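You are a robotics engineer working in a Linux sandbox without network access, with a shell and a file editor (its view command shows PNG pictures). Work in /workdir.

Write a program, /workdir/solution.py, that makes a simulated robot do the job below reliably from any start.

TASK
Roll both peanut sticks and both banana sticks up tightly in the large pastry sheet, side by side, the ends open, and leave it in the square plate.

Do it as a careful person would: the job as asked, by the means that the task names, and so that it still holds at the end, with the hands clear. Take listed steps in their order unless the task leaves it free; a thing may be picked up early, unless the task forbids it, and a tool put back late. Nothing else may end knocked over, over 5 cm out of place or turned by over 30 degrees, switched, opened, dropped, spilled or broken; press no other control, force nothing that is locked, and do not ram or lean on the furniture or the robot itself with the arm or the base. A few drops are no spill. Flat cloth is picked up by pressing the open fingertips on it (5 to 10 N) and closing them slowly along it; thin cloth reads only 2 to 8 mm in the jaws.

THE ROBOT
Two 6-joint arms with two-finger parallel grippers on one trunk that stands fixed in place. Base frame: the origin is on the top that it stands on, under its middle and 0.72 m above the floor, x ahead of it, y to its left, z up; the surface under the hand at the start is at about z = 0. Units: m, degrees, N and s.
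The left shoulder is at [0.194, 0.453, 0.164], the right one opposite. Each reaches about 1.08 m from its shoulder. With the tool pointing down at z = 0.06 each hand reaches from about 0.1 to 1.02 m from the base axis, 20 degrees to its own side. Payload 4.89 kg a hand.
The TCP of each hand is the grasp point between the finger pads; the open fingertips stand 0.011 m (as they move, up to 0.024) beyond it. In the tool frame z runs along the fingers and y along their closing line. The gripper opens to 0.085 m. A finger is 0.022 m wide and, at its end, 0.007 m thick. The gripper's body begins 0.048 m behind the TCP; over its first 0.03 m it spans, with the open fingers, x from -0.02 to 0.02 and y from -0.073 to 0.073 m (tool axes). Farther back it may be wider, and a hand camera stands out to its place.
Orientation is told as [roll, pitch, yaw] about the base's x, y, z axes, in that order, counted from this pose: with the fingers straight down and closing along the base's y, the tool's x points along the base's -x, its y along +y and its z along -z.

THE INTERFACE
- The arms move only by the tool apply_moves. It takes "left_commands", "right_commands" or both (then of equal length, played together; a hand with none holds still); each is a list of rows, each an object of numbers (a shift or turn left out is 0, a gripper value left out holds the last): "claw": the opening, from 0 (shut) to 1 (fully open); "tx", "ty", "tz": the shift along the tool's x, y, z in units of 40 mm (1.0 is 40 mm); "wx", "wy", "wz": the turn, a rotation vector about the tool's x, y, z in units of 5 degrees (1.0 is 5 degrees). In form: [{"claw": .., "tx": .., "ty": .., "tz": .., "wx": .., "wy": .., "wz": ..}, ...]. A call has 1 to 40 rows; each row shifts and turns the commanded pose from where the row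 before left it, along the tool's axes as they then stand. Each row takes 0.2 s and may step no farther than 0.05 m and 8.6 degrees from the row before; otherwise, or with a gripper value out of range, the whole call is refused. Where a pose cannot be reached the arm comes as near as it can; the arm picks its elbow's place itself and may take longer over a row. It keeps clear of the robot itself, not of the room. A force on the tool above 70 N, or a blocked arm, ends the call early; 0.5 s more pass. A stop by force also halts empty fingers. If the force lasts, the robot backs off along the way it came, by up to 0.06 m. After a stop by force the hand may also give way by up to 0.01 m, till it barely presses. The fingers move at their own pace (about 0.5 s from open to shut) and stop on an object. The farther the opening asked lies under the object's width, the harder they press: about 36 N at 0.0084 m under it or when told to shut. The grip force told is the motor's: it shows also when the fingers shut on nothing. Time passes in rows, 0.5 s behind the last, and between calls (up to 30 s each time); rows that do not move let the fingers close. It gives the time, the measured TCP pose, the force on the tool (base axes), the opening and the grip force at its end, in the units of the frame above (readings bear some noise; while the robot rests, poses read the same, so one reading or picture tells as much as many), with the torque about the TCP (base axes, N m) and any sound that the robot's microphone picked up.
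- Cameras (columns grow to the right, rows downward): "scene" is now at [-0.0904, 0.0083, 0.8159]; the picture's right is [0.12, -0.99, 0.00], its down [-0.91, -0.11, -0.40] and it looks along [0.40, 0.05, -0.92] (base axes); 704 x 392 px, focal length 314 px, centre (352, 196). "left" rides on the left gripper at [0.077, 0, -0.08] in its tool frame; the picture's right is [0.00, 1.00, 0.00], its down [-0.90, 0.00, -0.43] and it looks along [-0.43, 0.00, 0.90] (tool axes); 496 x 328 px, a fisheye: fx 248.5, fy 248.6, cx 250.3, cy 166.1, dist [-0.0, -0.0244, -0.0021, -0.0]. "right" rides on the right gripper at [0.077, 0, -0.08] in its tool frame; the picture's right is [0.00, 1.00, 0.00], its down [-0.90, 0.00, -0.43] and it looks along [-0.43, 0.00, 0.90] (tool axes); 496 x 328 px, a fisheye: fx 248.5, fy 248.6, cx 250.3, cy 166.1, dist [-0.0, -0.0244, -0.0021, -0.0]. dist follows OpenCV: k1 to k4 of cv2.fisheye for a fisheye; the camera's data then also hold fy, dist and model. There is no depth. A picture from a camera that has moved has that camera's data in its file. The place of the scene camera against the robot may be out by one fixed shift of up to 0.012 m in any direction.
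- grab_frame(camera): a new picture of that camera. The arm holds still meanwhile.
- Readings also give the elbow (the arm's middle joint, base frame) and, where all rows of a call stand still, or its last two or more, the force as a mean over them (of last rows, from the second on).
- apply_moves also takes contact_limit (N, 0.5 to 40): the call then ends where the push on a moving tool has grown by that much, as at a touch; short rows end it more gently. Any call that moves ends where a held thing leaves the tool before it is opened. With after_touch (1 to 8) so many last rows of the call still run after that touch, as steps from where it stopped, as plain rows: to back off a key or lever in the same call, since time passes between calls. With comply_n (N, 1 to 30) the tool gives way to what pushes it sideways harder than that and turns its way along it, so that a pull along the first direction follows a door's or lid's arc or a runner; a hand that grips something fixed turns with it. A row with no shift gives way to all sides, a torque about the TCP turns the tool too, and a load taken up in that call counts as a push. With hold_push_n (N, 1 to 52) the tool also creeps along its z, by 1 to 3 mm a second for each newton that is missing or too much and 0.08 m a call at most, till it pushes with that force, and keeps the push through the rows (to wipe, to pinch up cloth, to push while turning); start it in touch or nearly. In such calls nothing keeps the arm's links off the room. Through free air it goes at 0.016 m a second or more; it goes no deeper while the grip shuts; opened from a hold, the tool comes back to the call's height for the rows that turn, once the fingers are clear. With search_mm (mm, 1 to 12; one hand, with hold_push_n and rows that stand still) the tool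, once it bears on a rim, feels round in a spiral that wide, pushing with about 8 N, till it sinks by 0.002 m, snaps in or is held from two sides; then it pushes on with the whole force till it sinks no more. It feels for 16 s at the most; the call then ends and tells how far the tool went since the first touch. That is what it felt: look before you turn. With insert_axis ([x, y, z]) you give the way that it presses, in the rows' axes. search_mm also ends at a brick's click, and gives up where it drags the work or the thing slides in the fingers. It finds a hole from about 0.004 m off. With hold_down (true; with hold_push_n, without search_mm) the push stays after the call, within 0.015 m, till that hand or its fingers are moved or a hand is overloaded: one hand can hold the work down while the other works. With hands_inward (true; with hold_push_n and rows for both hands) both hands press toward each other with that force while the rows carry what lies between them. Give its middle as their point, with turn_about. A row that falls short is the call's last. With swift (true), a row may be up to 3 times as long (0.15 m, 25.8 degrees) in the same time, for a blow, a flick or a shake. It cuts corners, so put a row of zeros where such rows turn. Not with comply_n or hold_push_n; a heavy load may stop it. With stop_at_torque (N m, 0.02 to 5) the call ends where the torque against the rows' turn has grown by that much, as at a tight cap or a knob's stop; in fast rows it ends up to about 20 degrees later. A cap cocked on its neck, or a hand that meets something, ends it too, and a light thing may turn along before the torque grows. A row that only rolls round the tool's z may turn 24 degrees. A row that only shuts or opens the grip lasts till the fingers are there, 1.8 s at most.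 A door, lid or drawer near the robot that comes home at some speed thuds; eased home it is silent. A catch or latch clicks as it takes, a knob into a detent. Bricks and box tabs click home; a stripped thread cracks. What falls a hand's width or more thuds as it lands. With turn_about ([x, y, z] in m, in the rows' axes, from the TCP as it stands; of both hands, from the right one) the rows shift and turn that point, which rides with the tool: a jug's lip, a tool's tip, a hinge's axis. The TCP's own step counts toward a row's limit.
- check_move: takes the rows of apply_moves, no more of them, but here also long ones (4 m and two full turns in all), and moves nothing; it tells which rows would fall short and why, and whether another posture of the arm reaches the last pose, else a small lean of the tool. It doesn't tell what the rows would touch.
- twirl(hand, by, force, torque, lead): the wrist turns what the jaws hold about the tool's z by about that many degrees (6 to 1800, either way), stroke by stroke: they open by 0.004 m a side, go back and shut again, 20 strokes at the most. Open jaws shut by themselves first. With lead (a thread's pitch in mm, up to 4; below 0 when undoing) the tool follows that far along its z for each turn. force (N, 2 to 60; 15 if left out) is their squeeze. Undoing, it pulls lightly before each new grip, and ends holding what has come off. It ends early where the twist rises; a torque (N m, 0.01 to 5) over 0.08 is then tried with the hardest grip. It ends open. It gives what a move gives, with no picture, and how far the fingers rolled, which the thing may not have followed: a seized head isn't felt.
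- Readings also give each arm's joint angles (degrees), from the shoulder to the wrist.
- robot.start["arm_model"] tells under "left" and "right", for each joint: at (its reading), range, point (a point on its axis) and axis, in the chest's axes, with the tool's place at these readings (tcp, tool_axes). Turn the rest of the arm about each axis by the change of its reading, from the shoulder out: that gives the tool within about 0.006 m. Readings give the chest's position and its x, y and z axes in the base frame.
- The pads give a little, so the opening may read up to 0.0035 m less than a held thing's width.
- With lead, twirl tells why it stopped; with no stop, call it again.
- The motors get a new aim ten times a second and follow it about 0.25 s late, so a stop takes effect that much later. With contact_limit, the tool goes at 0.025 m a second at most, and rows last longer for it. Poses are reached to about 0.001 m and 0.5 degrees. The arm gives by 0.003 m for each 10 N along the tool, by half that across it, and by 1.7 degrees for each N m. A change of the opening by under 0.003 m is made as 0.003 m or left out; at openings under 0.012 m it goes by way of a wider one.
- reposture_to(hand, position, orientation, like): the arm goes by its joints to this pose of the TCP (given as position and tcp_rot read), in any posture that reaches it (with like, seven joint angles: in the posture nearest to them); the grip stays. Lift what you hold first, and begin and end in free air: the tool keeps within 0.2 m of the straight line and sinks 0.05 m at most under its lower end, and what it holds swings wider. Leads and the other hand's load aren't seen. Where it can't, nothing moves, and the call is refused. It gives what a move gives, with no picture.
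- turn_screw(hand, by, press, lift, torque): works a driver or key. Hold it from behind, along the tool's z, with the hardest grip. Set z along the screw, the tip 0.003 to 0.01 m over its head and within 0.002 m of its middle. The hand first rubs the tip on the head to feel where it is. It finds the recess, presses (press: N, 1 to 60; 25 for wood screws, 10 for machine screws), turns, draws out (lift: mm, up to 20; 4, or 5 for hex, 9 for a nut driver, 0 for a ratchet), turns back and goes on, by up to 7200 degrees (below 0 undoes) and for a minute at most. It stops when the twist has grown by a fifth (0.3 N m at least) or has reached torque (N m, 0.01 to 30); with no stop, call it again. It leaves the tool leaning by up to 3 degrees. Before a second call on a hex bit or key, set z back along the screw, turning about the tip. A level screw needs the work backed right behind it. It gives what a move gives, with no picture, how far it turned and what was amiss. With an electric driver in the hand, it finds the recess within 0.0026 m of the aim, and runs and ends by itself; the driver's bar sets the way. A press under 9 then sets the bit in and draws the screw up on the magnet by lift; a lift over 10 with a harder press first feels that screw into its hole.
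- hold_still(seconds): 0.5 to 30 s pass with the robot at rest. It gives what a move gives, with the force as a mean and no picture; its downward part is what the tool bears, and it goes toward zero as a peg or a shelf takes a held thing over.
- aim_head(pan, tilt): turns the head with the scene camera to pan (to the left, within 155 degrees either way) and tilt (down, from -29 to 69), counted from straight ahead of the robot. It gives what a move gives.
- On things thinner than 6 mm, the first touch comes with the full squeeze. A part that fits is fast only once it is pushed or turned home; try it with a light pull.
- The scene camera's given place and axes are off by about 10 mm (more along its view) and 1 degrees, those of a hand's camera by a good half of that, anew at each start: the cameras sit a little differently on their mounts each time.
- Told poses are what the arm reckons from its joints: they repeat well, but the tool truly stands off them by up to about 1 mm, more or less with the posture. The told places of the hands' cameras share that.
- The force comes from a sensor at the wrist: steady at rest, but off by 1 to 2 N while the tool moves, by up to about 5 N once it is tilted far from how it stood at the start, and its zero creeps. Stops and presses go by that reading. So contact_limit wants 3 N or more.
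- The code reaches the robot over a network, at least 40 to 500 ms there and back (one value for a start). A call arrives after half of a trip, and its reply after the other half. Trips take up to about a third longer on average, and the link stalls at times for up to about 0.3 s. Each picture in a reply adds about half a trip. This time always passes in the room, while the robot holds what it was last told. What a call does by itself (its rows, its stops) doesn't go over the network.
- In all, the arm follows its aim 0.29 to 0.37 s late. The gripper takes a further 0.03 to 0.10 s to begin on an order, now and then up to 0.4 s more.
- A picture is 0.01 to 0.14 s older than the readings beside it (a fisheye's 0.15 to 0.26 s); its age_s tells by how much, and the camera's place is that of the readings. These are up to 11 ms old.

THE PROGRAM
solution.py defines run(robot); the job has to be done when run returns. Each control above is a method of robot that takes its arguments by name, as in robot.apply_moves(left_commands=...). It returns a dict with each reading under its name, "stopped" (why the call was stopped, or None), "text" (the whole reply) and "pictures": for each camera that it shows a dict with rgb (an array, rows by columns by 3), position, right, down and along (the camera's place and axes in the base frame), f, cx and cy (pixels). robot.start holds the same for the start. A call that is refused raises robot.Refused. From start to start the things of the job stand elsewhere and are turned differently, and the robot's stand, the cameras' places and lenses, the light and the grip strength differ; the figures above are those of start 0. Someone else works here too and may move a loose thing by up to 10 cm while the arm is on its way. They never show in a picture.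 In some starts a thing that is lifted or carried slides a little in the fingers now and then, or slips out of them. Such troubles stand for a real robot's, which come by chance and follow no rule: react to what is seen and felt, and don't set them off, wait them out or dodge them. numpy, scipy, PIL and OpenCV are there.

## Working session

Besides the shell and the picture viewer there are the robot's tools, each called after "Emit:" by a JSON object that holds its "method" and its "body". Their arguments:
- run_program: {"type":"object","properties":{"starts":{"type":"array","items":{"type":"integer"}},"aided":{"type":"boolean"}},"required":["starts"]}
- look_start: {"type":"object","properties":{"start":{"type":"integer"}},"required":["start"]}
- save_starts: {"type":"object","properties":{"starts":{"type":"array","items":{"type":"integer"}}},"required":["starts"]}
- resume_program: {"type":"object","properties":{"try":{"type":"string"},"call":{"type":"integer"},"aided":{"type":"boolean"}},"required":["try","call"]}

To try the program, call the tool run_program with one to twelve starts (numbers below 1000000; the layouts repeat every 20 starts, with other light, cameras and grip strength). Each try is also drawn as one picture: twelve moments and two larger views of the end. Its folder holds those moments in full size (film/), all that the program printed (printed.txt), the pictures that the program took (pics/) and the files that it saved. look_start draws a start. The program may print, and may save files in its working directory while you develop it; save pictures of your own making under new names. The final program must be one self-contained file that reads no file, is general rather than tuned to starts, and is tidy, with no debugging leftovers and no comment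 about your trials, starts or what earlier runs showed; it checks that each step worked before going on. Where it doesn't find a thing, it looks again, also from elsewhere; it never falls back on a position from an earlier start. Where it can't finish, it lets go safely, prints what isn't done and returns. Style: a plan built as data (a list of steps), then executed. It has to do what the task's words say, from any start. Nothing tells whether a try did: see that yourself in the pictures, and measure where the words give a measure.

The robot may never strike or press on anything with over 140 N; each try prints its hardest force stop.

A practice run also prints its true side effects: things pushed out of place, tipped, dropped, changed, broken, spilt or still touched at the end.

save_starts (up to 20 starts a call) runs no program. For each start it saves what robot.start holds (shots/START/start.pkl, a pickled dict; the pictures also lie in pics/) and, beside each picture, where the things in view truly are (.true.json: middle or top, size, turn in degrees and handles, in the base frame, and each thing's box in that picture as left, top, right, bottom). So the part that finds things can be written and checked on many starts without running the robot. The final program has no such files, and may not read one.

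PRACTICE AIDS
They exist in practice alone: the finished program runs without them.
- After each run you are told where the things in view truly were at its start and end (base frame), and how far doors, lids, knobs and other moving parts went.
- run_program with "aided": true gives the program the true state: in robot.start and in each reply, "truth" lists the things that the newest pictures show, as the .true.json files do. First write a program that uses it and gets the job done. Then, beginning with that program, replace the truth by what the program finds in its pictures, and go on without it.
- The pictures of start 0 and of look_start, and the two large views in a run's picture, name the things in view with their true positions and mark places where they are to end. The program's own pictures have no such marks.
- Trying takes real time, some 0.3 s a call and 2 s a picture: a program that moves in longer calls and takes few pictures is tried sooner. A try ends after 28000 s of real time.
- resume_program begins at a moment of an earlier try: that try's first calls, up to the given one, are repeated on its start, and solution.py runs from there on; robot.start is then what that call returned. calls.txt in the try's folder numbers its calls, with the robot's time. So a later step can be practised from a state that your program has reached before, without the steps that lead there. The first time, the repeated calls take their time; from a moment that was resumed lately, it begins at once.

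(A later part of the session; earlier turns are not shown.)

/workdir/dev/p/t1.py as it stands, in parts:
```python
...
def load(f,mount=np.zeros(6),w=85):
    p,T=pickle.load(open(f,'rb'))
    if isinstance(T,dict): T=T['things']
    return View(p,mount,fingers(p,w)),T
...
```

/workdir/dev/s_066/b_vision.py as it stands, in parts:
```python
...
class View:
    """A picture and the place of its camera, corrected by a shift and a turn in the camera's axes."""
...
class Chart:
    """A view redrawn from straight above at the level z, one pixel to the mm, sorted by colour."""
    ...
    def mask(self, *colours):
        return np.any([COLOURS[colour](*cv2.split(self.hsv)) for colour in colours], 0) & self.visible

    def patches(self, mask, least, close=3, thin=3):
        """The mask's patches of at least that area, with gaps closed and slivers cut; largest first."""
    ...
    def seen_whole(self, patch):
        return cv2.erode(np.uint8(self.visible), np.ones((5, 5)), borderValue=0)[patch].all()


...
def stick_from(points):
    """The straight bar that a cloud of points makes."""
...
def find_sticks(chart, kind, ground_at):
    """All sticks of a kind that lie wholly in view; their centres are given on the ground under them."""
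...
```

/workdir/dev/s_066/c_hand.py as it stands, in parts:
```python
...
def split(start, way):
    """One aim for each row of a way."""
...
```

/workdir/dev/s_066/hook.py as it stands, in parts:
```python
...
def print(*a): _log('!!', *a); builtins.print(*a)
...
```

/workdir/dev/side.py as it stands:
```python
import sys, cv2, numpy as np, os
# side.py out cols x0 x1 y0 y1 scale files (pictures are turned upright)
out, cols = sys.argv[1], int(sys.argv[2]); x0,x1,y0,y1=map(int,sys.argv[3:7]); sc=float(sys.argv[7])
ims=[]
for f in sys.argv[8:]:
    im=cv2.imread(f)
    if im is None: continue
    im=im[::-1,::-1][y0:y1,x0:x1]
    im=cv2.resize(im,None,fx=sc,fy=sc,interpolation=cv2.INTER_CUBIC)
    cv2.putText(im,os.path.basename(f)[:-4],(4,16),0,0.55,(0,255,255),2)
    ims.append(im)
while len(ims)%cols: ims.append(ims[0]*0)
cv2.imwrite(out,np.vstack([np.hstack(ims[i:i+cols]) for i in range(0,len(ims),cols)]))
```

```bash
cd /workdir && sed -n 270,298p dev/s/d_job.py; cat dev/s/b_vision.py
```

```text
    def wind(self, section, held, top, tilt):
        """Swing the end that is held at that distance up and round the pile, keeping it taut, and let go."""
        hand = self.hand
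        side = section.distance(self.pile.centre) - STICK_WIDTH
        radius = side - held
        way = [section.at(side - radius * cos(angle), SHEET + radius * sin(angle), 0, tilt * (1 - angle / 88))
               for angle in (12, 24, 36, 48, 60, 72, 88)]
        radius -= top - SHEET - 1  # from here on it bends round the pile's upper edge
        z = top + np.clip(34.5 - radius, 4, 8.5)  # the lower finger has to clear the pile
        last = np.degrees(np.arccos((z - top) / radius))
        distance = side + radius * sin(last)
        for tilt in (60, 52, 45, 39, 33, 26, 20, 14, 8):
            if hand.reaches(section.at(side, 70, 0), section.at(distance + 3, z, 0, tilt + 1)):
                break
        way += [section.at(side + radius * sin(angle), top + radius * cos(angle), 0, tilt * angle / last)
                for angle in np.linspace(0, last, 9)[1:]]
        hand.move(*way)
        away = [section.at(distance, z, opening, tilt, 1) for opening in (7, 14)]
        if tilt > 40:
            away += [section.at(distance + 16 * sin(tilt - 10), z + 16 * cos(tilt - 10), 14, tilt - 5, 1, rows=3),
                     section.at(distance + 10, 75, 14)]
        else:
            away += [section.at(distance - 8, z + 13, 28, tilt / 2, -1, rows=3), section.at(distance - 8, 66, 40, 0, -1, rows=3)]
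        hand.move(*away)

    def clasp_roll(self, section, z, near, far, slack=0.0):
        """Come down on both sides of the roll, at those distances, and close the jaws on it loosely."""
        middle, wide = (far - near) / 2, near + far
        self.hand.move(*self.hand.route(section.at(middle, 60, wide)), section.at(middle, 48, wide))

# ------------------------------------------------------------------------------------------ vision

def is_green(hue, saturation, value):
    return saturation * (1 - abs(hue - 120) / 60) > np.where(value > 0.97, 0.045, 0.09)


# Tests on hue (degrees), saturation and value (0 to 1). Glare washes colours out, hence the second bounds.
COLOURS = {
    'board': lambda h, s, v: is_green(h, s, v) & (v > 0.15),
    'plate': lambda h, s, v: (abs(h - 197) < 19) & (s > 0.35) & (v > 0.2),
    'tray': lambda h, s, v: (abs(h - 255) < 32) & (s > 0.1) & (s < 0.62) & (v > 0.15),
    'peanut': lambda h, s, v: (abs(h - 23) < 11) & (s > 0.38) & (v > 0.2),
    'banana': lambda h, s, v: (abs(h - 50) < 14) & (s > np.where(v > 0.97, 0.24, 0.33)) & (v > 0.25),
    'sheet': lambda h, s, v: (s < np.where(abs(h - 45) < 30, 0.33, 0.16)) & ~is_green(h, s, v) & (v > 0.33),
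}


class View:
    """A picture and the place of its camera, corrected by a shift and a turn in the camera's axes."""

    def __init__(self, picture, mount=np.zeros(6), hidden=()):
        self.picture, self.hidden = picture, hidden
        told = np.array([picture['right'], picture['down'], picture['along']], float).T
        self.origin = np.array(picture['position']) * 1000 + told @ mount[:3]
        self.axes = told @ Rotation.from_rotvec(np.radians(mount[3:])).as_matrix()
        self.focal = np.array([picture['f'], picture.get('fy', picture['f'])])
        self.middle = np.array([picture['cx'], picture['cy']])
        self.angles = np.linspace(0, 1.45, 600)
        if picture.get('model') == 'fisheye':
            self.radii = self.angles * np.polyval([*picture['dist'][::-1], 1], self.angles ** 2)
        else:
            self.radii = np.tan(self.angles)

    def pixels(self, points):
        seen = (points - self.origin) @ self.axes
        aside = np.hypot(seen[..., 0], seen[..., 1]) + 1e-9
        radius = np.interp(np.arctan2(aside, seen[..., 2]), self.angles, self.radii)
        return self.middle + self.focal * seen[..., :2] * (radius / aside)[..., None]

    def points(self, pixels, z):
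        """Where the rays through the pixels meet the level z."""
        flat = (pixels - self.middle) / self.focal
        radius = np.hypot(flat[..., 0], flat[..., 1]) + 1e-9
        angle = np.interp(radius, self.radii, self.angles)
        rays = np.concatenate([flat * (np.sin(angle) / radius)[..., None], np.cos(angle)[..., None]], -1)
        rays = rays @ self.axes.T
        return self.origin + rays * ((z - self.origin[2]) / rays[..., 2])[..., None]

    def visible(self):
        """The pixels that show the room: inside the lens's circle and not behind a finger."""
        rows, columns = self.picture['rgb'].shape[:2]
        mask = np.zeros((rows, columns), np.uint8)
        mask[1:-1, 1:-1] = 1
        if self.picture.get('model') == 'fisheye':
            y, x = np.mgrid[:rows, :columns]
            mask[np.hypot(x - self.middle[0], y - self.middle[1]) > 0.98 * columns / 2] = 0
        for corners in self.hidden:
            cv2.fillConvexPoly(mask, cv2.convexHull(np.int32(self.pixels(corners))), 0)
        return mask


class Chart:
    """A view redrawn from straight above at the level z, one pixel to the mm, sorted by colour."""

    def __init__(self, view, centre, z, reach=200):
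        self.view, self.z = view, z
        self.corner = np.asarray(centre[:2], float) - reach
        x, y = np.mgrid[:2 * reach, :2 * reach]
        self.places = np.dstack([x + self.corner[0], y + self.corner[1], np.full(x.shape, z)])
        source = np.float32(view.pixels(self.places))
        smooth = cv2.GaussianBlur(np.float32(view.picture['rgb']) / 255, (0, 0), 0.7)
        self.hsv = cv2.cvtColor(cv2.remap(smooth, source, None, cv2.INTER_LINEAR), cv2.COLOR_RGB2HSV)
        self.visible = cv2.remap(view.visible(), source, None, cv2.INTER_NEAREST) > 0

    def mask(self, *colours):
        return np.any([COLOURS[colour](*cv2.split(self.hsv)) for colour in colours], 0) & self.visible

    def patches(self, mask, least, close=3, thin=3):
        """The mask's patches of at least that area, with gaps closed and slivers cut; largest first."""
        mask = np.uint8(mask)
        for operation, size in ((cv2.MORPH_CLOSE, close), (cv2.MORPH_OPEN, thin)):
            mask = cv2.morphologyEx(mask, operation, cv2.getStructuringElement(cv2.MORPH_ELLIPSE, (size, size)))
        _, labels, stats, _ = cv2.connectedComponentsWithStats(mask)
        areas = stats[:, cv2.CC_STAT_AREA]
        return [labels == i for i in np.argsort(-areas) if i and areas[i] >= least]

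    def outline(self, patch):
        """The points of the patch's outer edge, where that is really seen."""
        contours, _ = cv2.findContours(np.uint8(patch), cv2.RETR_EXTERNAL, cv2.CHAIN_APPROX_NONE)
        y, x = max(contours, key=len)[:, 0].T
        clear = cv2.erode(np.uint8(self.visible), np.ones((7, 7)), borderValue=0)[x, y] > 0
        return self.places[x[clear], y[clear]]

    def seen_whole(self, patch):
        return cv2.erode(np.uint8(self.visible), np.ones((5, 5)), borderValue=0)[patch].all()


def spot_board(chart):
    """The board roughly, from the green that shows on both sides of the sheet, or None."""
    greens = [chart.places[patch] for patch in chart.patches(chart.mask('board'), 1500, thin=9)]
    for first, second in combinations_with_replacement(greens, 2):
        box = box_around(np.vstack([first, second]), BOARD)
        if 170 < box.width and box.length < 250:
            return box.facing(0)
    return None


def board_outline(chart):
    """The outline of the board together with the sheet on it, or None."""
    green = chart.mask('board')
    for patch in chart.patches(chart.mask('board', 'sheet'), 15000, close=5, thin=15):
        box = box_around(chart.places[patch], chart.z)
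        if 0.1 < green[patch].mean() < 0.8 and 150 < box.width and box.length < 300:
            return chart.outline(patch)
    return None


def find_board(chart, board):
    """Where a board of known size now lies, or None."""
    outline = board_outline(chart)
    if outline is None:
        return None
    rough = box_around(outline, BOARD)

    def made(x):
        return board._replace(centre=raised(x, BOARD), yaw=x[2])

    fit = min((least_squares(lambda x: made(x).outside(outline), [*box.centre[:2], nearest(box.yaw, 0, 90)],
                             loss='cauchy') for box in (board, rough)), key=lambda fit: fit.cost)
    return made(fit.x) if np.mean(abs(fit.fun) < 4) > 0.5 else None


def calibrate(views, near):
    """How the camera truly sits on the hand, and the board: what makes all views agree. Else None."""
    sights = []
    for view in views:
        outline = board_outline(Chart(view, near, BOARD))
        if outline is not None:
            rough = box_around(outline, BOARD).facing(0)
            along, across = rough.local(outline)
            straight = (abs(along) < rough.length / 2 - 10) | (abs(across) < rough.width / 2 - 10)
            sights.append((view.picture, view.pixels(outline[straight][::3])))
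    if len(sights) < 3:
        return None

    def board(x):
        return Box(raised(x[6:], BOARD), *x[8:])

    def misses(x):
        outlines = [View(picture, x[:6]).points(pixels, BOARD) for picture, pixels in sights]
        return np.concatenate([board(x).outside(np.vstack(outlines)), x[:3] / 4, x[3:6] / 0.4])

    fit = least_squares(misses, [0] * 6 + [*rough.centre[:2], *rough[1:]], loss='soft_l1')
    return (fit.x[:6], board(fit.x)) if np.median(abs(fit.fun)) < 1 else None


def pastry_outline(chart, near, within=70):
    """The outline of the largest piece of pastry near a point, with whatever lies on it, or None."""
    for patch in chart.patches(chart.mask('sheet', 'peanut', 'banana'), 3500, close=9, thin=13):
        points = chart.places[patch]
        if np.hypot(*(points - near)[:, :2].T).min() < within and chart.mask('sheet')[patch].mean() > 0.5:
            outline = chart.outline(patch)
            if len(outline) > 200:
                return outline
    return None


def long_sides(outline):
    """The strip between the two parallel lines on which most of an outline lies."""
    middle = outline.mean(0)
    best = (0, None)
    for yaw in np.arange(0, 180, 1.0):
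        votes, edges = np.histogram((outline - middle) @ heading(yaw + 90), np.arange(-150, 151))
        votes = np.convolve(votes, [1, 2, 2, 1], 'same')
        low, high = np.argmax(votes[:140]), 160 + np.argmax(votes[160:])
        if votes[low] * votes[high] > best[0]:
            centre = middle + heading(yaw + 90) * (edges[low] + edges[high]) / 2
            best = (votes[low] * votes[high], Box(centre, yaw, 0, high - low))
    rough = best[1]
    sides = outline[abs(abs(rough.local(outline)[1]) - rough.width / 2) < 4]

    def made(x):
        return Box(rough.point(0, x[0]), x[1], 0, x[2])

    return made(least_squares(lambda x: abs(made(x).local(sides)[1]) - x[2] / 2, [0, rough.yaw, rough.width],
                              loss='cauchy', f_scale=0.7).x)


def with_ends(strip, outline):
    """The strip cut off where its middle line leaves the outline, or None if an end is hidden."""
    along, across = strip.local(outline)
    ends = [along[(abs(across) < 14) & (along * side > 0)] for side in (-1, 1)]
    if min(map(len, ends)) < 10:
        return None
    low, high = map(np.median, ends)
    return strip._replace(centre=strip.point((low + high) / 2), length=high - low)


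def find_sheet(chart, near):
    """The spread sheet and whether it has a lip, to which its yaw then points; or None."""
    outline = pastry_outline(chart, near)
    sheet = None if outline is None else with_ends(long_sides(outline), outline)
    if sheet is None or not (105 < sheet.width < 145 and 160 < sheet.length < 225):
        return None
    along, across = sheet.local(outline)
    dents = []  # a lip stands farther in at its middle than near its corners
    for side in (-1, 1):
        corners = side * along[(side * along > 60) & (abs(abs(across) - 0.38 * sheet.width) < 8)]
        dents.append(np.median(corners) - sheet.length / 2 if len(corners) else 0)
    return sheet._replace(yaw=sheet.yaw + 180 * (dents[0] > dents[1])), max(dents) > 3.5


def find_roll(chart, near, within):
    """The rolled-up sheet at its whole width, with any flap or stick that has come loose, or None."""
    for patch in chart.patches(chart.mask('sheet', 'peanut', 'banana'), 3500, close=7, thin=25):
        outline = chart.outline(patch)
        if chart.seen_whole(patch) and apart(outline.mean(0), near) < within:
            roll = with_ends(long_sides(outline), outline)
            if roll and roll.width > 30 and 100 < roll.length < 155:
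                low, high = np.percentile(roll.local(outline)[1], [4, 96])
                return roll._replace(centre=roll.point(0, (low + high) / 2), width=high - low)
    return None


def find_plate(chart):
    """The plate's rim, fitted as a square with rounded corners, or None."""
    for patch in chart.patches(chart.mask('plate'), 15000, close=5, thin=9):
        outline = chart.outline(patch)
        hull = cv2.convexHull(np.float32(outline[:, :2]))
        outline = outline[[cv2.pointPolygonTest(hull, tuple(point), True) < 3 for point in outline[:, :2]]]

        def misses(x):
            along, across = Box(raised(x, 0), x[2], 0, 0).local(outline)
            return (abs(along) ** x[4] + abs(across) ** x[4]) ** (1 / x[4]) - x[3] / 2

        rough = box_around(outline, chart.z)
        fit = min((least_squares(misses, [*rough.centre[:2], yaw, rough.length, 3], loss='cauchy', f_scale=2,
                                 bounds=([-np.inf] * 4 + [2.3], [np.inf] * 4 + [8])) for yaw in (0, 30, 60)),
                  key=lambda fit: fit.cost)
        if 200 < fit.x[3] < 340 and np.mean(abs(fit.fun) < 4) > 0.7:
            return Box(raised(fit.x, FLOOR), nearest(fit.x[2], 0, 90), fit.x[3], fit.x[3])
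    return None


def plate_contents(chart, plate):
    """The points of the plate's well on which something lies."""
    well = np.hypot(*plate.local(chart.places)) < 0.36 * plate.length
    patches = chart.patches(well & chart.visible & ~chart.mask('plate'), 150, thin=5)
    return chart.places[np.any(patches, 0)] if patches else np.zeros((0, 3))


def stick_from(points):
    """The straight bar that a cloud of points makes."""
    middle = points.mean(0)
    direction = np.linalg.eigh(np.cov(points[:, :2].T))[1][:, 1]
    bar = Box(middle, nearest(bearing(direction), 0), 0, 0)
    along, across = bar.local(points)
    low, high = np.percentile(along, [1, 99])
    return Box(bar.point((low + high) / 2), bar.yaw, (high - low) / 0.98, across.std() * 12 ** 0.5)


def two_sticks_from(points):
    """The two bars that best make up a cloud of points."""
    along, across = stick_from(points).local(points)
    choices = []
    for first in (across > 0, along > 0, along * across > 0):
        for _ in range(5):
            if not 0.2 < first.mean() < 0.8:
                break
            bars = [stick_from(points[first]), stick_from(points[~first])]
            out = [bar._replace(length=STICK_LENGTH - STICK_WIDTH, width=0).outside(points) for bar in bars]
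            first = out[0] < out[1]
        else:
            choices.append((np.mean(np.minimum(*out) ** 2), bars))
    return min(choices, key=lambda choice: choice[0])[1] if choices else []


def ground_under(chart, stick):
    """The height of what a stick lies on, told from the colour around it."""
    ring = (abs(stick.outside(chart.places) - 6) < 3) & chart.visible
    shares = {FLOOR: chart.mask('tray')[ring].mean(), SHEET: chart.mask('board', 'sheet')[ring].mean(), 0.0: 0.2}
    return max(shares, key=shares.get)


def find_sticks(chart, kind, ground_at):
    """All sticks of a kind that lie wholly in view; their centres are given on the ground under them."""
    bars = []
    for patch in chart.patches(chart.mask(kind), 600, close=7, thin=7):
        if chart.seen_whole(patch):
            points = chart.places[patch]
            whole = stick_from(points)
            single = whole.width < 1.5 * STICK_WIDTH and whole.length < 1.25 * STICK_LENGTH
            bars += [whole] if single else two_sticks_from(points)
    # A part of something longer in the same colours, such as a wooden handle, is no stick.
    longer = [patch for patch in chart.patches(chart.mask('peanut', 'banana'), 600, close=9, thin=5)
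              if not chart.seen_whole(patch) or box_around(chart.places[patch], 0).length > 1.3 * STICK_LENGTH]
    sticks = []
    for bar in bars:
        if 0.82 < bar.length / STICK_LENGTH < 1.25 and 0.55 < bar.width / STICK_WIDTH < 1.5:
            ground = ground_at(bar) or ground_under(chart, bar)
            if ground or not any((bar.outside(chart.places[patch]) < 0).any() for patch in longer):
                centre = chart.view.points(chart.view.pixels(bar.centre), ground + STICK_SIGHT)
                sticks.append(bar._replace(centre=raised(centre, ground)))
    return sticks
```

```bash
cd /workdir && diff dev/s_053/d_job.py dev/s/d_job.py; diff dev/s_053/a_base.py dev/s/a_base.py; cat dev/s/hook.py; cat dev/b.sh dev/l.sh
```

```text
47,49d46
<     def look_over_board(self, what, finder):
<         return self.search(what, finder, self.board.point(0, -30), 165, self.board.yaw)
< 
58c55,56
<         self.board, sheet, self.has_lip = self.look_over_board('the spread sheet', finder)
---
>         self.board, sheet, dented = self.search('the spread sheet', finder, self.board.point(0, -30), 165, self.board.yaw)
>         self.has_lip = self.has_lip and dented
111c109,110
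<     def see_roll(self, near):
---
>     def see_roll(self):
>         """The roll's outline. The middle of its filling counts as known, unless the roll lies elsewhere now."""
114a114
>         near = self.roll
121a122,123
>         if apart(roll.centre, self.roll.centre) > 15 or abs(roll.yaw - self.roll.yaw) > 12:
>             self.roll = roll
123a126,132
>     def clear_of(self, outline):
>         """How far from the roll's middle the near and the far finger pass its outline."""
>         if outline.width > OPEN + 15:
>             raise Failed('the roll lies too wide open for the jaws')
>         offset = self.roll.local(outline.centre)[1]
>         return np.clip(outline.width / 2 + 6 + np.array([-offset, offset]), 28, OPEN / 2)
> 
126c135
<     def squeeze(self, pose, opening, least, most):
---
>     def squeeze(self, opening, forces, narrowest):
127a137,138
>         hand = self.hand
>         hand.set_jaws(opening)
129,130c140,142
<             self.hand.move(pose(opening, rows=3))
<             if least <= self.hand.grip <= most:
---
>             if hand.width < narrowest:
>                 raise Failed('the jaws close too far')
>             if forces[0] <= hand.grip <= forces[1]:
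132,133c144,145
<             opening += np.clip((self.hand.grip - (least + most) / 2) / self.stiffness * 0.8, -1.5, 2)
<             self.hand.move(pose(opening + 5, rows=2))  # the jaws make no small steps
---
>             opening += np.clip((hand.grip - np.mean(forces)) / self.stiffness, -1.3, 1.5)
>             hand.set_jaws(opening + 5, opening)  # the jaws make no small steps
136c148,163
<     def descend(self, aim, slack):
---
>     def shut_on_sheet(self, *way):
>         """Follow a way that ends with the jaws shut, and make sure that the sheet is between them."""
>         self.hand.move(*way)
>         if not self.hand.holds():
>             raise Failed('the jaws did not get the sheet')
>         self.stiffness = np.clip(self.hand.grip / 8.4, 2, 6)
> 
>     def try_lift(self):
>         """Raise what the jaws hold a little, and set it down again if it slips."""
>         held = self.hand.aim
>         self.hand.move(held._replace(position=held.position + 8 * UP, rows=2))
>         if not self.hand.holds():
>             self.hand.move(held._replace(rows=2))
>             raise Failed('the fingers slip')
> 
>     def descend(self, aim, slack=np.inf):
161,171c188,200
<         pose = partial(corners_at, low, yaw, lean)
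<         hand.move(*map(pose, np.linspace(wide - 4, width + 2, int((wide - width) / 4.6) + 1)))
<         opening = self.squeeze(pose, count * STICK_GRIP[kind], 1.5, 6.5)
<         if abs(hand.width - width) > 3:
<             raise Failed('the jaws did not get the sticks')
<         down = partial(corners_at, goal.centre + 2.7 * UP, goal.yaw, lean)
<         if not hand.move(corners_at(lifted, yaw, lean, opening, pace=15),
<                          corners_at(goal.centre + 42 * UP, goal.yaw, lean, opening), down(opening, pace=10),
<                          holding=True):
<             raise Failed('the sticks slipped from the fingers')
<         hand.move(down(width + 6, rows=3), corners_at(goal.centre + 52 * UP, goal.yaw, lean, width + 6, pace=15))
---
>         openings = np.linspace(wide - 4, width + 2.5, int((wide - width) / 4.6) + 1)
>         hand.move(*(corners_at(low, yaw, lean, opening) for opening in openings))
>         opening = self.squeeze(count * STICK_GRIP[kind], (1.5, 6.5), width - 3)
>         if hand.width > width + 3:
>             raise Failed('the sticks lie askew in the jaws')
>         self.try_lift()
> 
>         def above_goal(height, opening, **timing):
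>             return corners_at(goal.centre + height * UP, goal.yaw, lean, opening, **timing)
> 
>         hand.move(corners_at(lifted, yaw, lean, opening, pace=15), above_goal(42, opening))
>         height = 2.7 + self.descend(above_goal(2.7, opening))
>         hand.move(above_goal(height, width + 6, rows=3), above_goal(52, width + 6, pace=15))
209,219c238,245
<     def clasp_pile(self, shift=0.0):
<         """Press the pile together from both sides, and slide it that far across itself."""
<         section = Section(self.pile.centre, self.pile.yaw + 90)
<         z = SHEET + 2.5
<         self.hand.move(*self.hand.route(section.at(0, 50, 45)))
<         self.descend(section.at(0, z, 45), 0)
<         self.hand.move(section.at(0, z, 40), section.at(0, z, 36))
<         opening = self.squeeze(partial(section.at, 0, z), 2 * STICK_WIDTH - 0.2, 1.0, 7)
<         width = self.hand.width
<         self.hand.move(section.at(shift, z, opening, pace=3.0), section.at(shift, z, 39, rows=2),
<                        section.at(shift, 60, 39, pace=16))
---
>     def slide_pile(self, shift):
>         """Clasp the pile and slide it, and the sheet with it, that far across itself."""
>         hand, at, z = self.hand, Section(self.pile.centre, self.pile.yaw + 90).at, SHEET + 2.5
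>         hand.move(*hand.route(at(0, 50, 45)))
>         self.descend(at(0, z, 45), 0)
>         hand.move(at(0, z, 40), at(0, z, 36))
>         opening = self.squeeze(2 * STICK_WIDTH - 0.2, (1, 7), 2 * STICK_WIDTH - 3)
>         hand.move(at(shift, z, opening, pace=3.0), at(shift, z, 39, rows=2), at(shift, 60, 39, pace=16))
221,222d246
<         if abs(width - 2 * STICK_WIDTH) > 3.5:
<             raise Failed('the sticks do not lie close together')
226,237c250,260
<         under = partial(section.at, finger=-1)
<         way = [(-5, 2.3, -20, 2), (2, 2.4, -20, 3), (2.5, 6, -23, 1), (3.5, 10, -27, 1), (7, 14, -31, 1), (11, 16, -35, 1)]
<         self.hand.move(*self.hand.route(section.at(5, 70, 22, -10)), under(-6, 30, 22, -20), under(-5, 8, 22, -20, pace=20))
<         self.hand.move(*(under(distance, z, 22, tilt, rows=rows) for distance, z, tilt, rows in way),
<                        *(under(12, 16, opening, -35) for opening in (16, 10, 5, 0, 0)))
<         self.stiffness = np.clip(self.hand.grip / 8.4, 2, 6)
< 
<     def pinch_lip(self, section):
<         """Shut the upright jaws on the standing lip."""
<         self.hand.move(*self.hand.route(section.at(12, 60, 26)), section.at(12, 30, 26), section.at(12, 11, 26, rows=3),
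<                        *(section.at(distance, 11, opening)
<                          for distance, opening in ((12.5, 18), (13, 11), (14, 5), (LIP, 0), (LIP, 0))))
---
>         hand, under = self.hand, partial(section.at, finger=-1)
>         hand.move(*hand.route(section.at(5, 70, 22, -10)), under(-6, 30, 22, -20), under(-5, 8, 22, -20, pace=20))
>         self.shut_on_sheet(under(-5, 2.3, 22, -20, rows=2), under(2, 2.4, 22, -20, rows=3), under(2.5, 6, 22, -23),
>                            under(3.5, 10, 22, -27), under(7, 14, 22, -31), under(11, 16, 22, -35),
>                            *(under(12, 16, opening, -35) for opening in (16, 10, 5, 0, 0)))
> 
>     def pinch_lip(self, section, z):
>         """Shut the upright jaws on the standing lip, with their tips at that height."""
>         self.shut_on_sheet(*self.hand.route(section.at(12, 60, 26)), section.at(12, 30, 26), section.at(12, z, 26, rows=3),
>                            *(section.at(distance, z, opening)
>                              for distance, opening in ((12.5, 18), (13, 11), (14, 5), (LIP, 0), (LIP, 0))))
244,245c267,268
<         hand.move(*(outer(distance, SHEET + 0.7, opening)
<                     for distance, opening in ((8, 40), (10, 30), (12, 20), (14, 12), (16, 7), (18, 3), (20, 0), (20, 0))))
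---
>         way = ((8, 40), (10, 30), (12, 20), (14, 12), (16, 7), (18, 3), (20, 0), (20, 0))
>         self.shut_on_sheet(*(outer(distance, SHEET + 0.7, opening) for distance, opening in way))
277,279c300,303
<         parts = np.linspace(1, 0, int((wide - LOOSE) / 4) + 1)[1:]
<         self.hand.move(*(section.at(middle * part, z, LOOSE + (wide - LOOSE) * part) for part in parts),
<                        section.at(0, z, LOOSE))
---
>         ajar = section.at(0, z, LOOSE)._replace(opening=LOOSE + 7)
>         parts = np.linspace(1, 0, int((wide - ajar.opening) / 4) + 2)[1:]
>         self.hand.move(*(section.at(middle * part, z, ajar.opening * (1 - part) + wide * part) for part in parts), ajar)
>         self.hand.set_jaws(LOOSE)
287c311
<         """Set down what the jaws hold, open them and rise clear."""
---
>         """Set down what the jaws carry, open them and rise clear."""
289c313
<         if hand.holds() and hand.width > 8:
---
>         if hand.holds() and hand.width > 8 and hand.aim.position[2] > 60:
291c315,316
<         loose = hand.aim._replace(opening=min(OPEN, max(hand.aim.opening, hand.width) + 8), rows=2)
---
>         opening = max(hand.aim.opening, hand.width) + (25 if self.roll else 8)
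>         loose = hand.aim._replace(opening=min(OPEN, opening), rows=2)
372a398
>         self.has_lip = True
408c434
<             self.pinch_lip(section)
---
>             self.pinch_lip(section, SHEET + 2 - 0.7 * self.attempt)
423c449
<             self.clasp_pile(excess)
---
>             self.slide_pile(excess)
444a471
>         near, far, slack = (*self.clear_of(self.see_roll()), 12) if self.attempt else (31, WIPE, 0)
446,448c473,475
<             section = Section(self.roll.point(along), self.roll.yaw + 90)
<             if self.hand.reaches(*self.hand.route(section.at(-3, 60, 56)), section.at(0, BOARD + 4, 36)):
<                 self.release_roll(section, self.clasp_roll(section, BOARD + 4, 31, WIPE))
---
>             section, z = Section(self.roll.point(along), self.roll.yaw + 90), self.roll.centre[2] + 4
>             if self.hand.reaches(*self.hand.route(section.at(-3, 60, 56)), section.at(0, z, 36)):
>                 self.release_roll(section, self.clasp_roll(section, z, near, far, slack))
469,475c496,497
<         def go(*way):
<             if not self.hand.move(*way, holding=True):
<                 self.roll = Box(raised(self.hand.aim.position, FLOOR), self.hand.yaw, 0, 0)
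<                 raise Failed('the roll slipped from the fingers')
< 
<         held = self.hand.aim._replace(opening=opening)
<         lift = [held._replace(position=held.position + rise * UP, rows=rows) for rise, rows in ((8, 1), (48, 3))]
---
>         hand = self.hand
>         way = [hand.aim._replace(position=hand.aim.position + 40 * UP, rows=3)]
477,480c499,502
<             landing = Section(self.landing.centre, self.landing.yaw + 90)
<             go(*lift, landing.at(0, z, opening), landing.at(0, z, opening))
<             lift = []
<             plate = find_plate(Chart(self.hand.look(), self.plate.centre, RIM, 300))
---
>             over = Section(self.landing.centre, self.landing.yaw + 90).at(0, z, opening)
>             hand.move(*way, over, over)
>             way = []
>             plate = find_plate(Chart(hand.look(), self.plate.centre, RIM, 300))
487,489c509,512
<         landing = Section(self.landing.centre, self.landing.yaw + 90)
<         go(landing.at(0, 25, opening), landing.at(0, FLOOR + 3.8, opening, pace=8))
<         self.release_roll(landing, FLOOR + 3.8)
---
>         section = Section(self.landing.centre, self.landing.yaw + 90)
>         z = FLOOR + ROLL_HOLD - 0.2
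>         hand.move(section.at(0, 40, opening))
>         self.release_roll(section, z + self.descend(section.at(0, z, opening)))
493,503c516,526
<         roll = self.see_roll(self.roll)
<         if not self.in_plate(roll):
<             untouched = self.attempt == 0 and apart(roll.centre, self.roll.centre) < 15
<             self.roll = self.roll if untouched else roll
<             section = Section(self.roll.centre, self.roll.yaw + 90)
<             near = min(roll.width / 2 - section.distance(roll.centre) + 6, OPEN / 2)
<             z = self.clasp_roll(section, self.roll.centre[2] + 4, max(near, 28), WIPE if untouched else near, 12)
<             self.carry_roll(self.squeeze(partial(section.at, 0, z), 34.8 - 5 / self.stiffness, 3.2, 11))
<             roll = self.see_roll(self.roll)
<         self.roll = roll
<         if not self.in_plate(roll):
---
>         outline = self.see_roll()
>         if self.in_plate(outline):
>             return
>         section = Section(self.roll.centre, self.roll.yaw + 90)
>         near, far = self.clear_of(outline)
>         self.clasp_roll(section, self.roll.centre[2] + ROLL_HOLD, near, far if self.attempt else WIPE, 12)
>         narrowest = min(ROLL_GRIP) - 1 - self.attempt  # jaws that close farther are making the pile buckle
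>         opening = self.squeeze(max(ROLL_GRIP) - 5 / self.stiffness, (3.2, 8.8), narrowest)
>         self.try_lift()
>         self.carry_roll(opening)
>         if not self.in_plate(self.see_roll()):
507,509c530,533
<         """Make sure that the roll has stayed closed."""
<         self.roll = self.see_roll(self.roll) if self.attempt else self.roll
<         if self.roll.width > WIDEST_ROLL:
---
>         """Make sure that the roll has stayed closed, and else tighten it again."""
>         if self.attempt:
>             self.tighten()
>         if self.see_roll().width > WIDEST_ROLL:
526d549
<     Step('press the sticks together', Job.clasp_pile, (), 2),
533c556
<     Step('leave the roll tightly closed', Job.inspect, (), 2),
---
>     Step('leave the roll tightly closed', Job.inspect, (), 3),
34c34,36
< LOOSE = 38.0  # opening that folds the pastry to the sticks but does not press them
---
> LOOSE = 38.5  # opening that folds the pastry to the sticks but does not press them
> ROLL_GRIP = (34.8, 36.0)  # width of the roll between jaws that hold it, by how far its flaps overlap
> ROLL_HOLD = 6.0  # height of the fingertips over the underside of the roll that they carry


# ======== development hooks
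import builtins, pickle, sys, traceback, time
_LOG = open('log.txt', 'w')
np.set_printoptions(suppress=True, precision=1, linewidth=200)
def _log(*a): builtins.print(*a, file=_LOG, flush=True)
def print(*a): _log('!!', *a); builtins.print(*a)
def _who(): 
    f = sys._getframe(2); o = []
    while f and f.f_code.co_name not in ('carry_out', 'run') and len(o) < 9:
        if not f.f_code.co_name.startswith(('_', '<')): o.append(f.f_code.co_name)
        f = f.f_back
    return o[0] + ('<' + o[-1] if len(o) > 1 else '') if o else ''
def _fmt(v):
    if isinstance(v, Box): return f'B({v.centre[0]:.1f},{v.centre[1]:.1f},{v.centre[2]:.0f} y{v.yaw:.1f} {v.length:.1f}x{v.width:.1f})'
    if isinstance(v, (list, tuple)): return '[' + ' '.join(map(_fmt, v)) + ']'
    if isinstance(v, np.ndarray): return str(v) if v.size < 9 else f'<{len(v)}>'
    if isinstance(v, (float, np.floating)): return f'{v:.2f}'
    return str(v)
class _Spy:
    def __init__(s, r): s._r = r; s.n = 0; s.start = r.start; s.Refused = r.Refused; s.truth = None
    def __getattr__(s, name):
        f = getattr(s._r, name)
        def call(**k):
            L = f(**k); s.n += 1
            if name == 'apply_moves':
                h = 'left' if 'left_commands' in k else 'right'
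                extra = {a: b for a, b in k.items() if 'commands' not in a}
                _log(f"[{s.n}] {sys._getframe(3 if sys._getframe(2).f_code.co_name in ('set_jaws', 'shut_on_sheet') else 2).f_code.co_name} {h[0]}{len(k[h+'_commands'])} t={L['time_s']} p={np.array(L[h+'_position'])*1000} r={L[h+'_tcp_rot']} F={L[h+'_contact_force']} w={L[h+'_width']*1000:.1f} g={L[h+'_finger_force']}", (L['stopped'] or '')[:110], *[l[:200] for l in L['text'].split('\n') if 'short by' in l or 'sound' in l])
            elif name == 'check_move':
                if 'every row is in reach' not in L['text']: _log(f'[{s.n}] check<{sys._getframe(2).f_code.co_name}', L['text'][:130].replace('\n', ' '))
            elif name == 'grab_frame':
                s.truth = L.get('truth')
                T = s.truth.get('things') if isinstance(s.truth, dict) else s.truth
                o = []
                for t in T or []:
                    if t['name'].endswith('stick'): o.append(f"{t['name'][0]}{np.array(t['centre'])*1000}y{t['yaw']:.0f}" + (f"/{t['tilt']}" if t['tilt'] > 4 else ''))
                    if t['name'].endswith('sheet'): o.append(str(np.round(np.array(t['own_corners']) * 1000).astype(int).tolist()).replace(' ', ''))
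                _log(f'[{s.n}] pic', *o)
            return L
        return call
_look = Hand.look
def _look2(self):
    v = _look(self); name = f"v{self.robot.n:03d}_{_job.step}"
    cv2.imwrite(name + '.png', v.picture['rgb'][:, :, ::-1]); pickle.dump((v.picture, self.mount, v.hidden, self.robot.truth), open(name + '.pkl', 'wb'))
    return v
Hand.look = _look2
_search = Job.search
def _search2(self, what, *a):
    r = _search(self, what, *a); _log('    seen', what, _fmt(r)); return r
Job.search = _search2
_carry = carry_out
def carry_out(job, step):
    global _job
    _job = job; job.step = step.action.__name__
    _log('==', step.title, 'call', job.robot.n)
    pickle.dump({k: (tuple(v) if isinstance(v, Box) else v) for k, v in dict(vars(job), mount=job.hand.mount).items() if k not in ('robot', 'hand')}, open(f'state{job.robot.n:03d}.pkl', 'wb'))
    r = _carry(job, step)
    if job.step == 'survey': _log('    mount', job.hand.mount, _fmt(job.board), _fmt(job.plate))
    if job.step == 'find_filling': _log('    places', job.stick_places)
    if job.step == 'choose_landing': _log('    landing', _fmt(job.landing))
    return r
_run = run
def run(robot):
    try:
        _run(_Spy(robot))
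        h = _job.hand
        if _job.roll is not None and _job.step == 'inspect' and _job.in_plate(_job.roll):
            _job.step = 'endview'; az = nearest(_job.roll.yaw, 123); d = heading(az)
            aim = Aim(raised(_job.roll.centre + d * 90, 90), turn(np.cross(UP, d), 20) @ pointing(az + 180))
            if h.reaches(aim): h.look_from(aim)
    except Exception:
        _log(traceback.format_exc()); raise
#!/bin/bash
# b.sh [final]: build solution.py
cd /workdir/dev/s; if [ "$1" = final ]; then cat a_base.py b_vision.py c_hand.py d_job.py; else cat a_base.py b_vision.py c_hand.py d_job.py hook.py "$@"; fi > ../../solution.py
python3 -m py_compile ../../solution.py && (python3 -m pyflakes ../../solution.py 2>/dev/null; wc -l ../../solution.py; date)
#!/bin/bash
# l.sh RUN [pattern]: condensed log
grep -v look_from /workdir/runs/$1/log.txt | sed -E 's/ t=[0-9.]+//; s/ +/ /g; s/\[ /[/g; s/, /,/g; s/\.\]/]/g; s/\. / /g' | awk '{ if ($2=="pic") { k=$0; sub(/^[^ ]+ /,"",k); if (k==last) next; last=k } print }' | cut -c1-${2:-200}
```

```bash
cd /workdir && python3 dev/side.py /tmp/a.png 5 150 350 40 220 1.9 runs/069_start514/f0*.png
```

```text
(no output)
```

View /tmp/a.png

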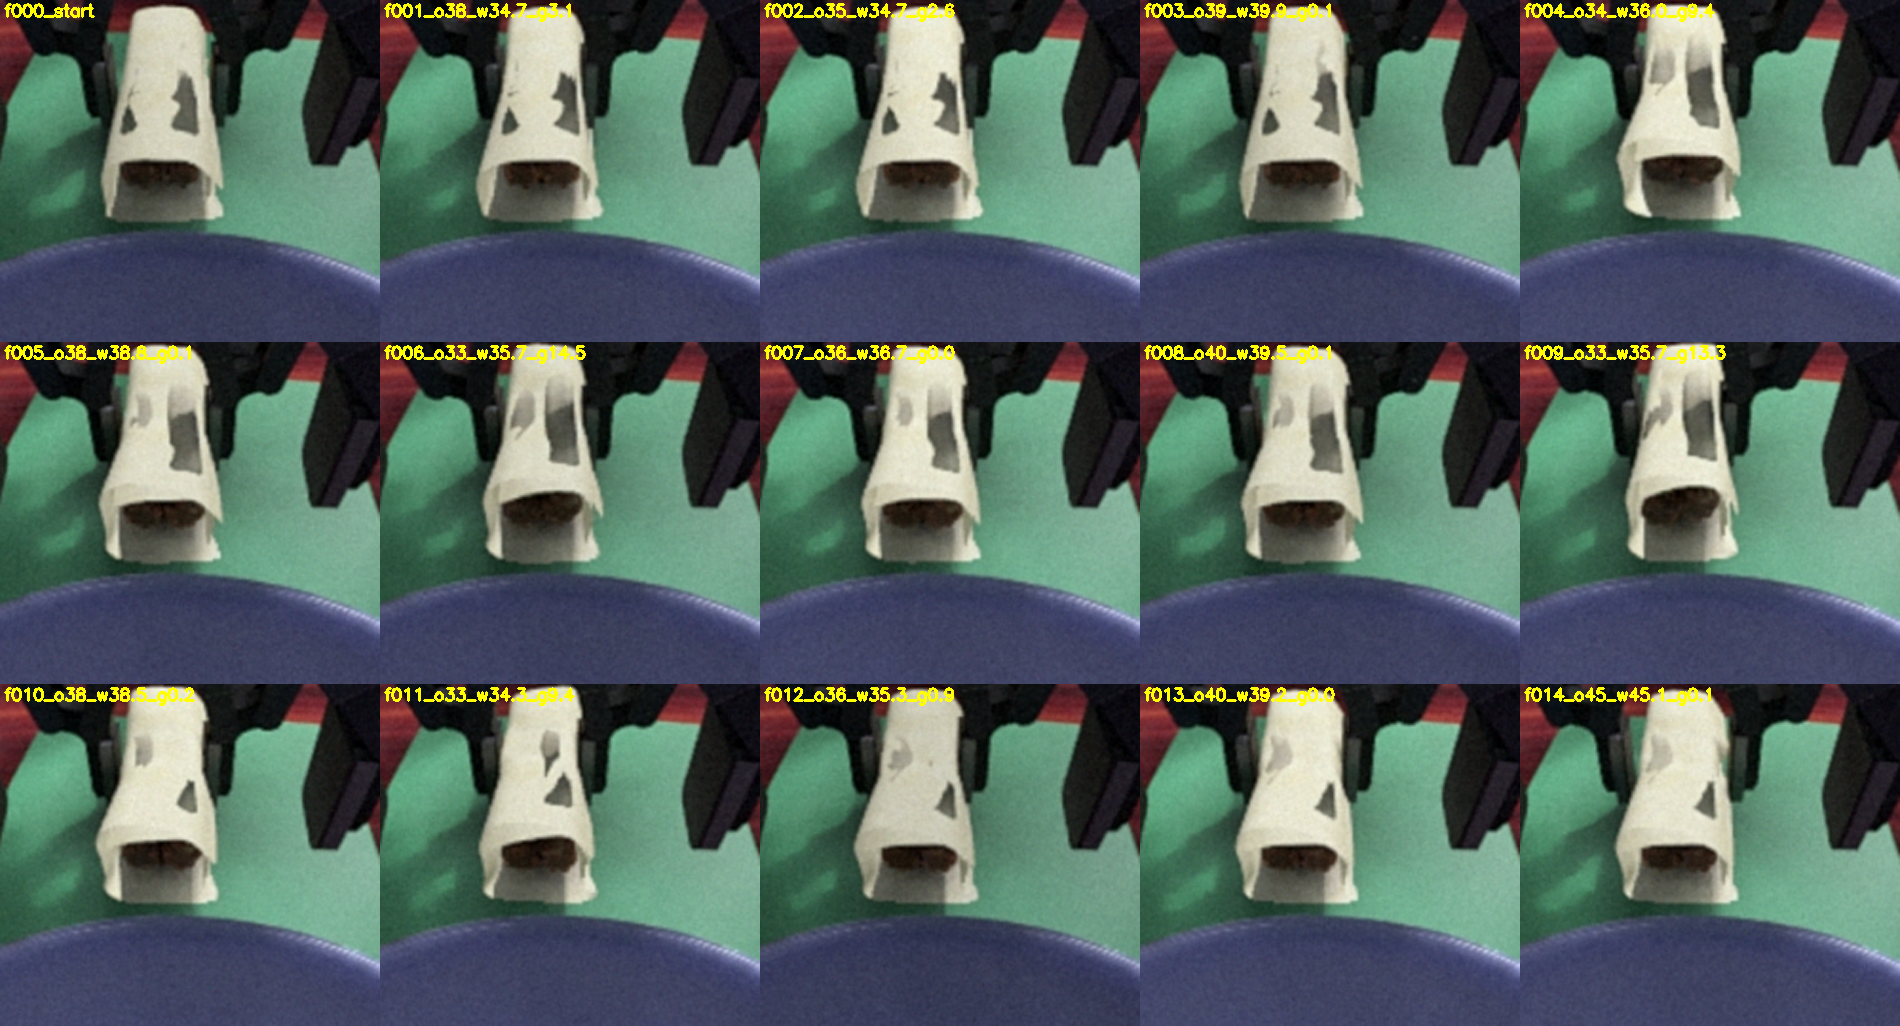

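```bash
cd /workdir && for r in runs/053_* runs/066_* runs/067_* runs/050_* runs/046_*; do [ -f $r/log.txt ] || continue; python3 - "$r" <<'E'
import sys,re
t=open(sys.argv[1]+'/log.txt').read()
i=t.find('== put the roll')
if i<0: print(sys.argv[1][5:], 'no serve'); sys.exit()
o=[]
for l in t[i:].split('\n')[1:]:
    if l.startswith('=='): break
    if l.startswith('!!'): o.append('!!'+l[-30:]); break
    m=re.match(r'\[\d+\] (\w+) .* w=([\d.]+) g=([\d.]+)',l)
    if m and m[1] not in('look_from',) and float(m[2])<44: o.append(f"{m[1][:3]}:{m[2]}/{m[3]}")
print(sys.argv[1][5:],' '.join(o))
E
done
```

```text
053_start500 cla:38.4/0.1 squ:34.7/5.1 go:34.7/4.8 go:34.7/4.6
053_start501 cla:38.4/0.0 squ:34.8/4.5 go:34.8/4.6 go:34.8/4.5
053_start503 no serve
053_start504 cla:38.4/0.0 squ:34.9/3.8 go:34.9/2.8 go:34.9/3.3
053_start505 cla:37.7/0.1 squ:34.9/3.9 go:34.9/3.6 go:34.9/4.2
053_start507 cla:38.4/0.0 squ:34.7/7.8 go:34.7/7.9 go:34.7/7.8
053_start508 cla:38.4/0.1 squ:34.8/6.2 go:34.8/6.1 go:34.8/5.8
053_start509 cla:38.0/0.2 squ:34.8/6.0 go:34.8/6.1 go:34.8/6.3
053_start510 cla:38.4/0.1 squ:34.8/6.1 go:34.8/6.6 go:34.8/6.5
053_start511 cla:38.5/0.4 squ:32.8/1.7 squ:37.4/0.6 squ:31.0/0.2 squ:36.7/0.1 squ:29.9/0.6 squ:35.3/0.2 squ:33.1/16.9 squ:37.4/1.0 squ:34.9/14.6 squ:38.9/0.2 squ:34.9/4.6 go:33.8/2.4 go:33.8/2.1
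053_start513 cla:38.5/0.0 squ:34.7/3.5 go:34.7/3.7 go:34.7/3.8
053_start514 cla:38.1/0.4 squ:34.7/4.9 go:33.6/0.0 !!roll slipped from the fingers.
066_start500 no serve
066_start503 cla:38.4/0.1 squ:34.8/1.4 squ:34.1/4.1 try:34.1/3.7 car:33.5/2.7 car:33.5/2.5 des:34.8/6.1
066_start511 !! is in the way of the fingers.
066_start514 cla:34.7/2.9 squ:34.7/2.8 squ:35.3/0.6 squ:32.9/12.0 !!plate: the jaws close too far.
066_start602 cla:38.9/0.0 squ:35.3/1.5 squ:34.7/5.4 try:34.7/6.5 car:34.7/6.1 car:34.7/6.5 des:34.7/5.7
066_start606 cla:38.0/0.3 squ:34.8/1.1 squ:34.8/3.2 try:34.8/3.0 car:34.5/1.2 car:34.5/1.5 des:34.5/0.9 !!oll does not lie in the plate.
066_start612 cla:35.5/0.3 squ:35.2/0.7 squ:34.9/6.0 try:34.9/5.8 car:33.6/0.0 car:33.6/0.0 des:33.6/0.6
066_start615 cla:35.3/2.1 squ:35.3/1.4 squ:33.8/39.8 squ:35.3/0.5 squ:34.9/3.1 squ:34.9/5.4 try:34.9/5.6 car:34.9/5.0 car:34.9/5.6 des:34.9/4.7
066_start616 cla:37.3/0.6 squ:34.7/1.8 squ:34.7/3.7 try:34.7/3.5 car:34.7/4.0 car:34.7/3.6 des:34.7/3.1
066_start617 no serve
066_start618 cla:38.3/0.2 squ:34.8/5.4 try:34.8/4.5 car:34.8/5.2 car:34.8/4.5 des:34.8/4.4
066_start619 cla:38.9/0.2 squ:34.8/4.4 try:34.8/5.2 car:34.8/4.3 car:34.8/4.5 des:34.8/3.9
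067_start500 no serve
067_start511 no serve
067_start514 no serve
067_start606 no serve
067_start612 no serve
067_start617 no serve
050_start402 cla:38.4/0.0 squ:34.8/5.8 go:34.8/6.8 go:34.8/6.1
050_start408 cla:35.5/0.1 squ:34.8/5.0 go:34.8/5.4 go:34.8/4.7
050_start416 cla:38.4/0.2 squ:34.8/4.7 go:34.8/4.8 go:34.8/4.9
050_start417 cla:38.5/0.1 squ:34.7/5.4 go:34.7/5.1 go:34.7/5.3
050_start422 cla:38.4/0.0 squ:34.7/5.3 go:34.7/5.3 go:34.7/5.4
050_start435 cla:37.6/0.2 squ:35.2/6.7 go:34.8/6.0 go:34.8/6.1
046_start15 ser:38.4/0.1 squ:34.1/0.5 squ:37.9/0.9 squ:34.3/9.0 go:34.3/9.0 go:34.3/8.3 car:42.5/0.1 !!!! The roll lies in the plate.
046_start301 ser:39.9/0.0 squ:35.0/5.7 go:35.0/5.6 go:35.0/5.6 car:41.4/0.1 !!!! The roll lies in the plate.
046_start305 ser:40.5/0.3 squ:34.8/7.2 go:34.8/7.8 go:34.8/7.2 car:41.6/0.1 !!!! The roll lies in the plate.
046_start306 ser:40.0/0.0 squ:34.4/6.0 go:34.4/5.0 go:34.4/5.4 car:42.4/0.1 !!oll does not lie in the plate.
046_start309 ser:40.1/0.1 squ:34.8/6.7 go:34.8/6.2 go:34.8/6.3 car:41.6/0.0 !!!! The roll lies in the plate.
046_start310 ser:40.3/0.1 squ:34.8/6.9 go:34.8/7.3 go:34.8/7.2 car:41.4/0.0 !!!! The roll lies in the plate.
046_start312 ser:40.5/0.1 squ:34.4/4.8 go:34.0/3.3 go:34.0/3.4 car:42.0/0.0 !!!! The roll lies in the plate.
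046_start4 ser:40.4/0.0 squ:34.8/5.4 go:34.8/5.4 go:34.8/5.8 car:41.6/0.0 !!!! The roll lies in the plate.
```

```bash
cd /workdir && ls runs/067_start514/v*find_filling* && python3 - <<'E'
import pickle,glob,sys
import numpy as np
src=''.join(open(f'dev/s/{n}.py').read() for n in('a_base','b_vision','c_hand','d_job'))
exec(src)
np.set_printoptions(suppress=True,precision=1)
for f in sorted(glob.glob('runs/067_start514/v*find_filling*.pkl')):
    pic,mount,hid,truth=pickle.load(open(f,'rb'))
    v=View(pic,mount,hid)
    T=truth.get('things') if isinstance(truth,dict) else truth
    print([ (t['name'],np.array(t['centre'])*1000) for t in T if 'stick' in t['name']])
    c=Chart(v,[380,50],16,330)
    for k in('peanut','banana'):
        print(k,[(s.centre,round(s.length),round(s.width)) for s in find_sticks(c,k,lambda b:None)])
        for p in c.patches(c.mask(k),600,close=7,thin=7):
            b=stick_from(c.places[p]); print('   patch',b.centre,round(b.length),round(b.width),c.seen_whole(p))
    cv2.imwrite('/tmp/a.png',cv2.resize(pic['rgb'][:,:,::-1],None,fx=2,fy=2))
E
```

```text
runs/067_start514/v021_find_filling.pkl
runs/067_start514/v021_find_filling.png
runs/067_start514/v024_find_filling.pkl
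runs/067_start514/v024_find_filling.png
[('peanut stick', array([193., 244.,  12.])), ('peanut stick', array([193., 203.,  12.])), ('banana stick', array([193., 162.,  12.])), ('banana stick', array([193., 121.,  12.]))]
peanut [(array([194.5, 201.5,   4. ]), 89, 14)]
   patch [191.4 328.1  16. ] 102 32 False
   patch [456.6 128.7  16. ] 57 29 False
   patch [194.5 201.5  16. ] 89 14 True
   patch [180.6 242.7  16. ] 60 15 True
banana [(array([194.5, 161.3,   4. ]), 91, 16), (array([194. , 119.7,   4. ]), 90, 15)]
   patch [194.5 161.3  16. ] 91 16 True
   patch [194.  119.7  16. ] 90 15 True
[('peanut stick', array([193., 244.,  12.])), ('peanut stick', array([193., 203.,  12.])), ('banana stick', array([193., 162.,  12.])), ('banana stick', array([193., 121.,  12.]))]
peanut [(array([442.1, 129.6,   4. ]), 84, 18), (array([194. , 201.8,   4. ]), 90, 13), (array([194. , 242.7,   4. ]), 88, 13)]
   patch [191.3 330.   16. ] 98 32 False
   patch [450.2 130.8  16. ] 83 34 True
   patch [194.  201.8  16. ] 90 13 True
   patch [194.  242.7  16. ] 88 13 True
banana [(array([194. , 161.5,   4. ]), 92, 16), (array([194. , 120.4,   4. ]), 90, 14)]
   patch [194.  161.5  16. ] 92 16 True
   patch [194.  120.4  16. ] 90 14 True
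```

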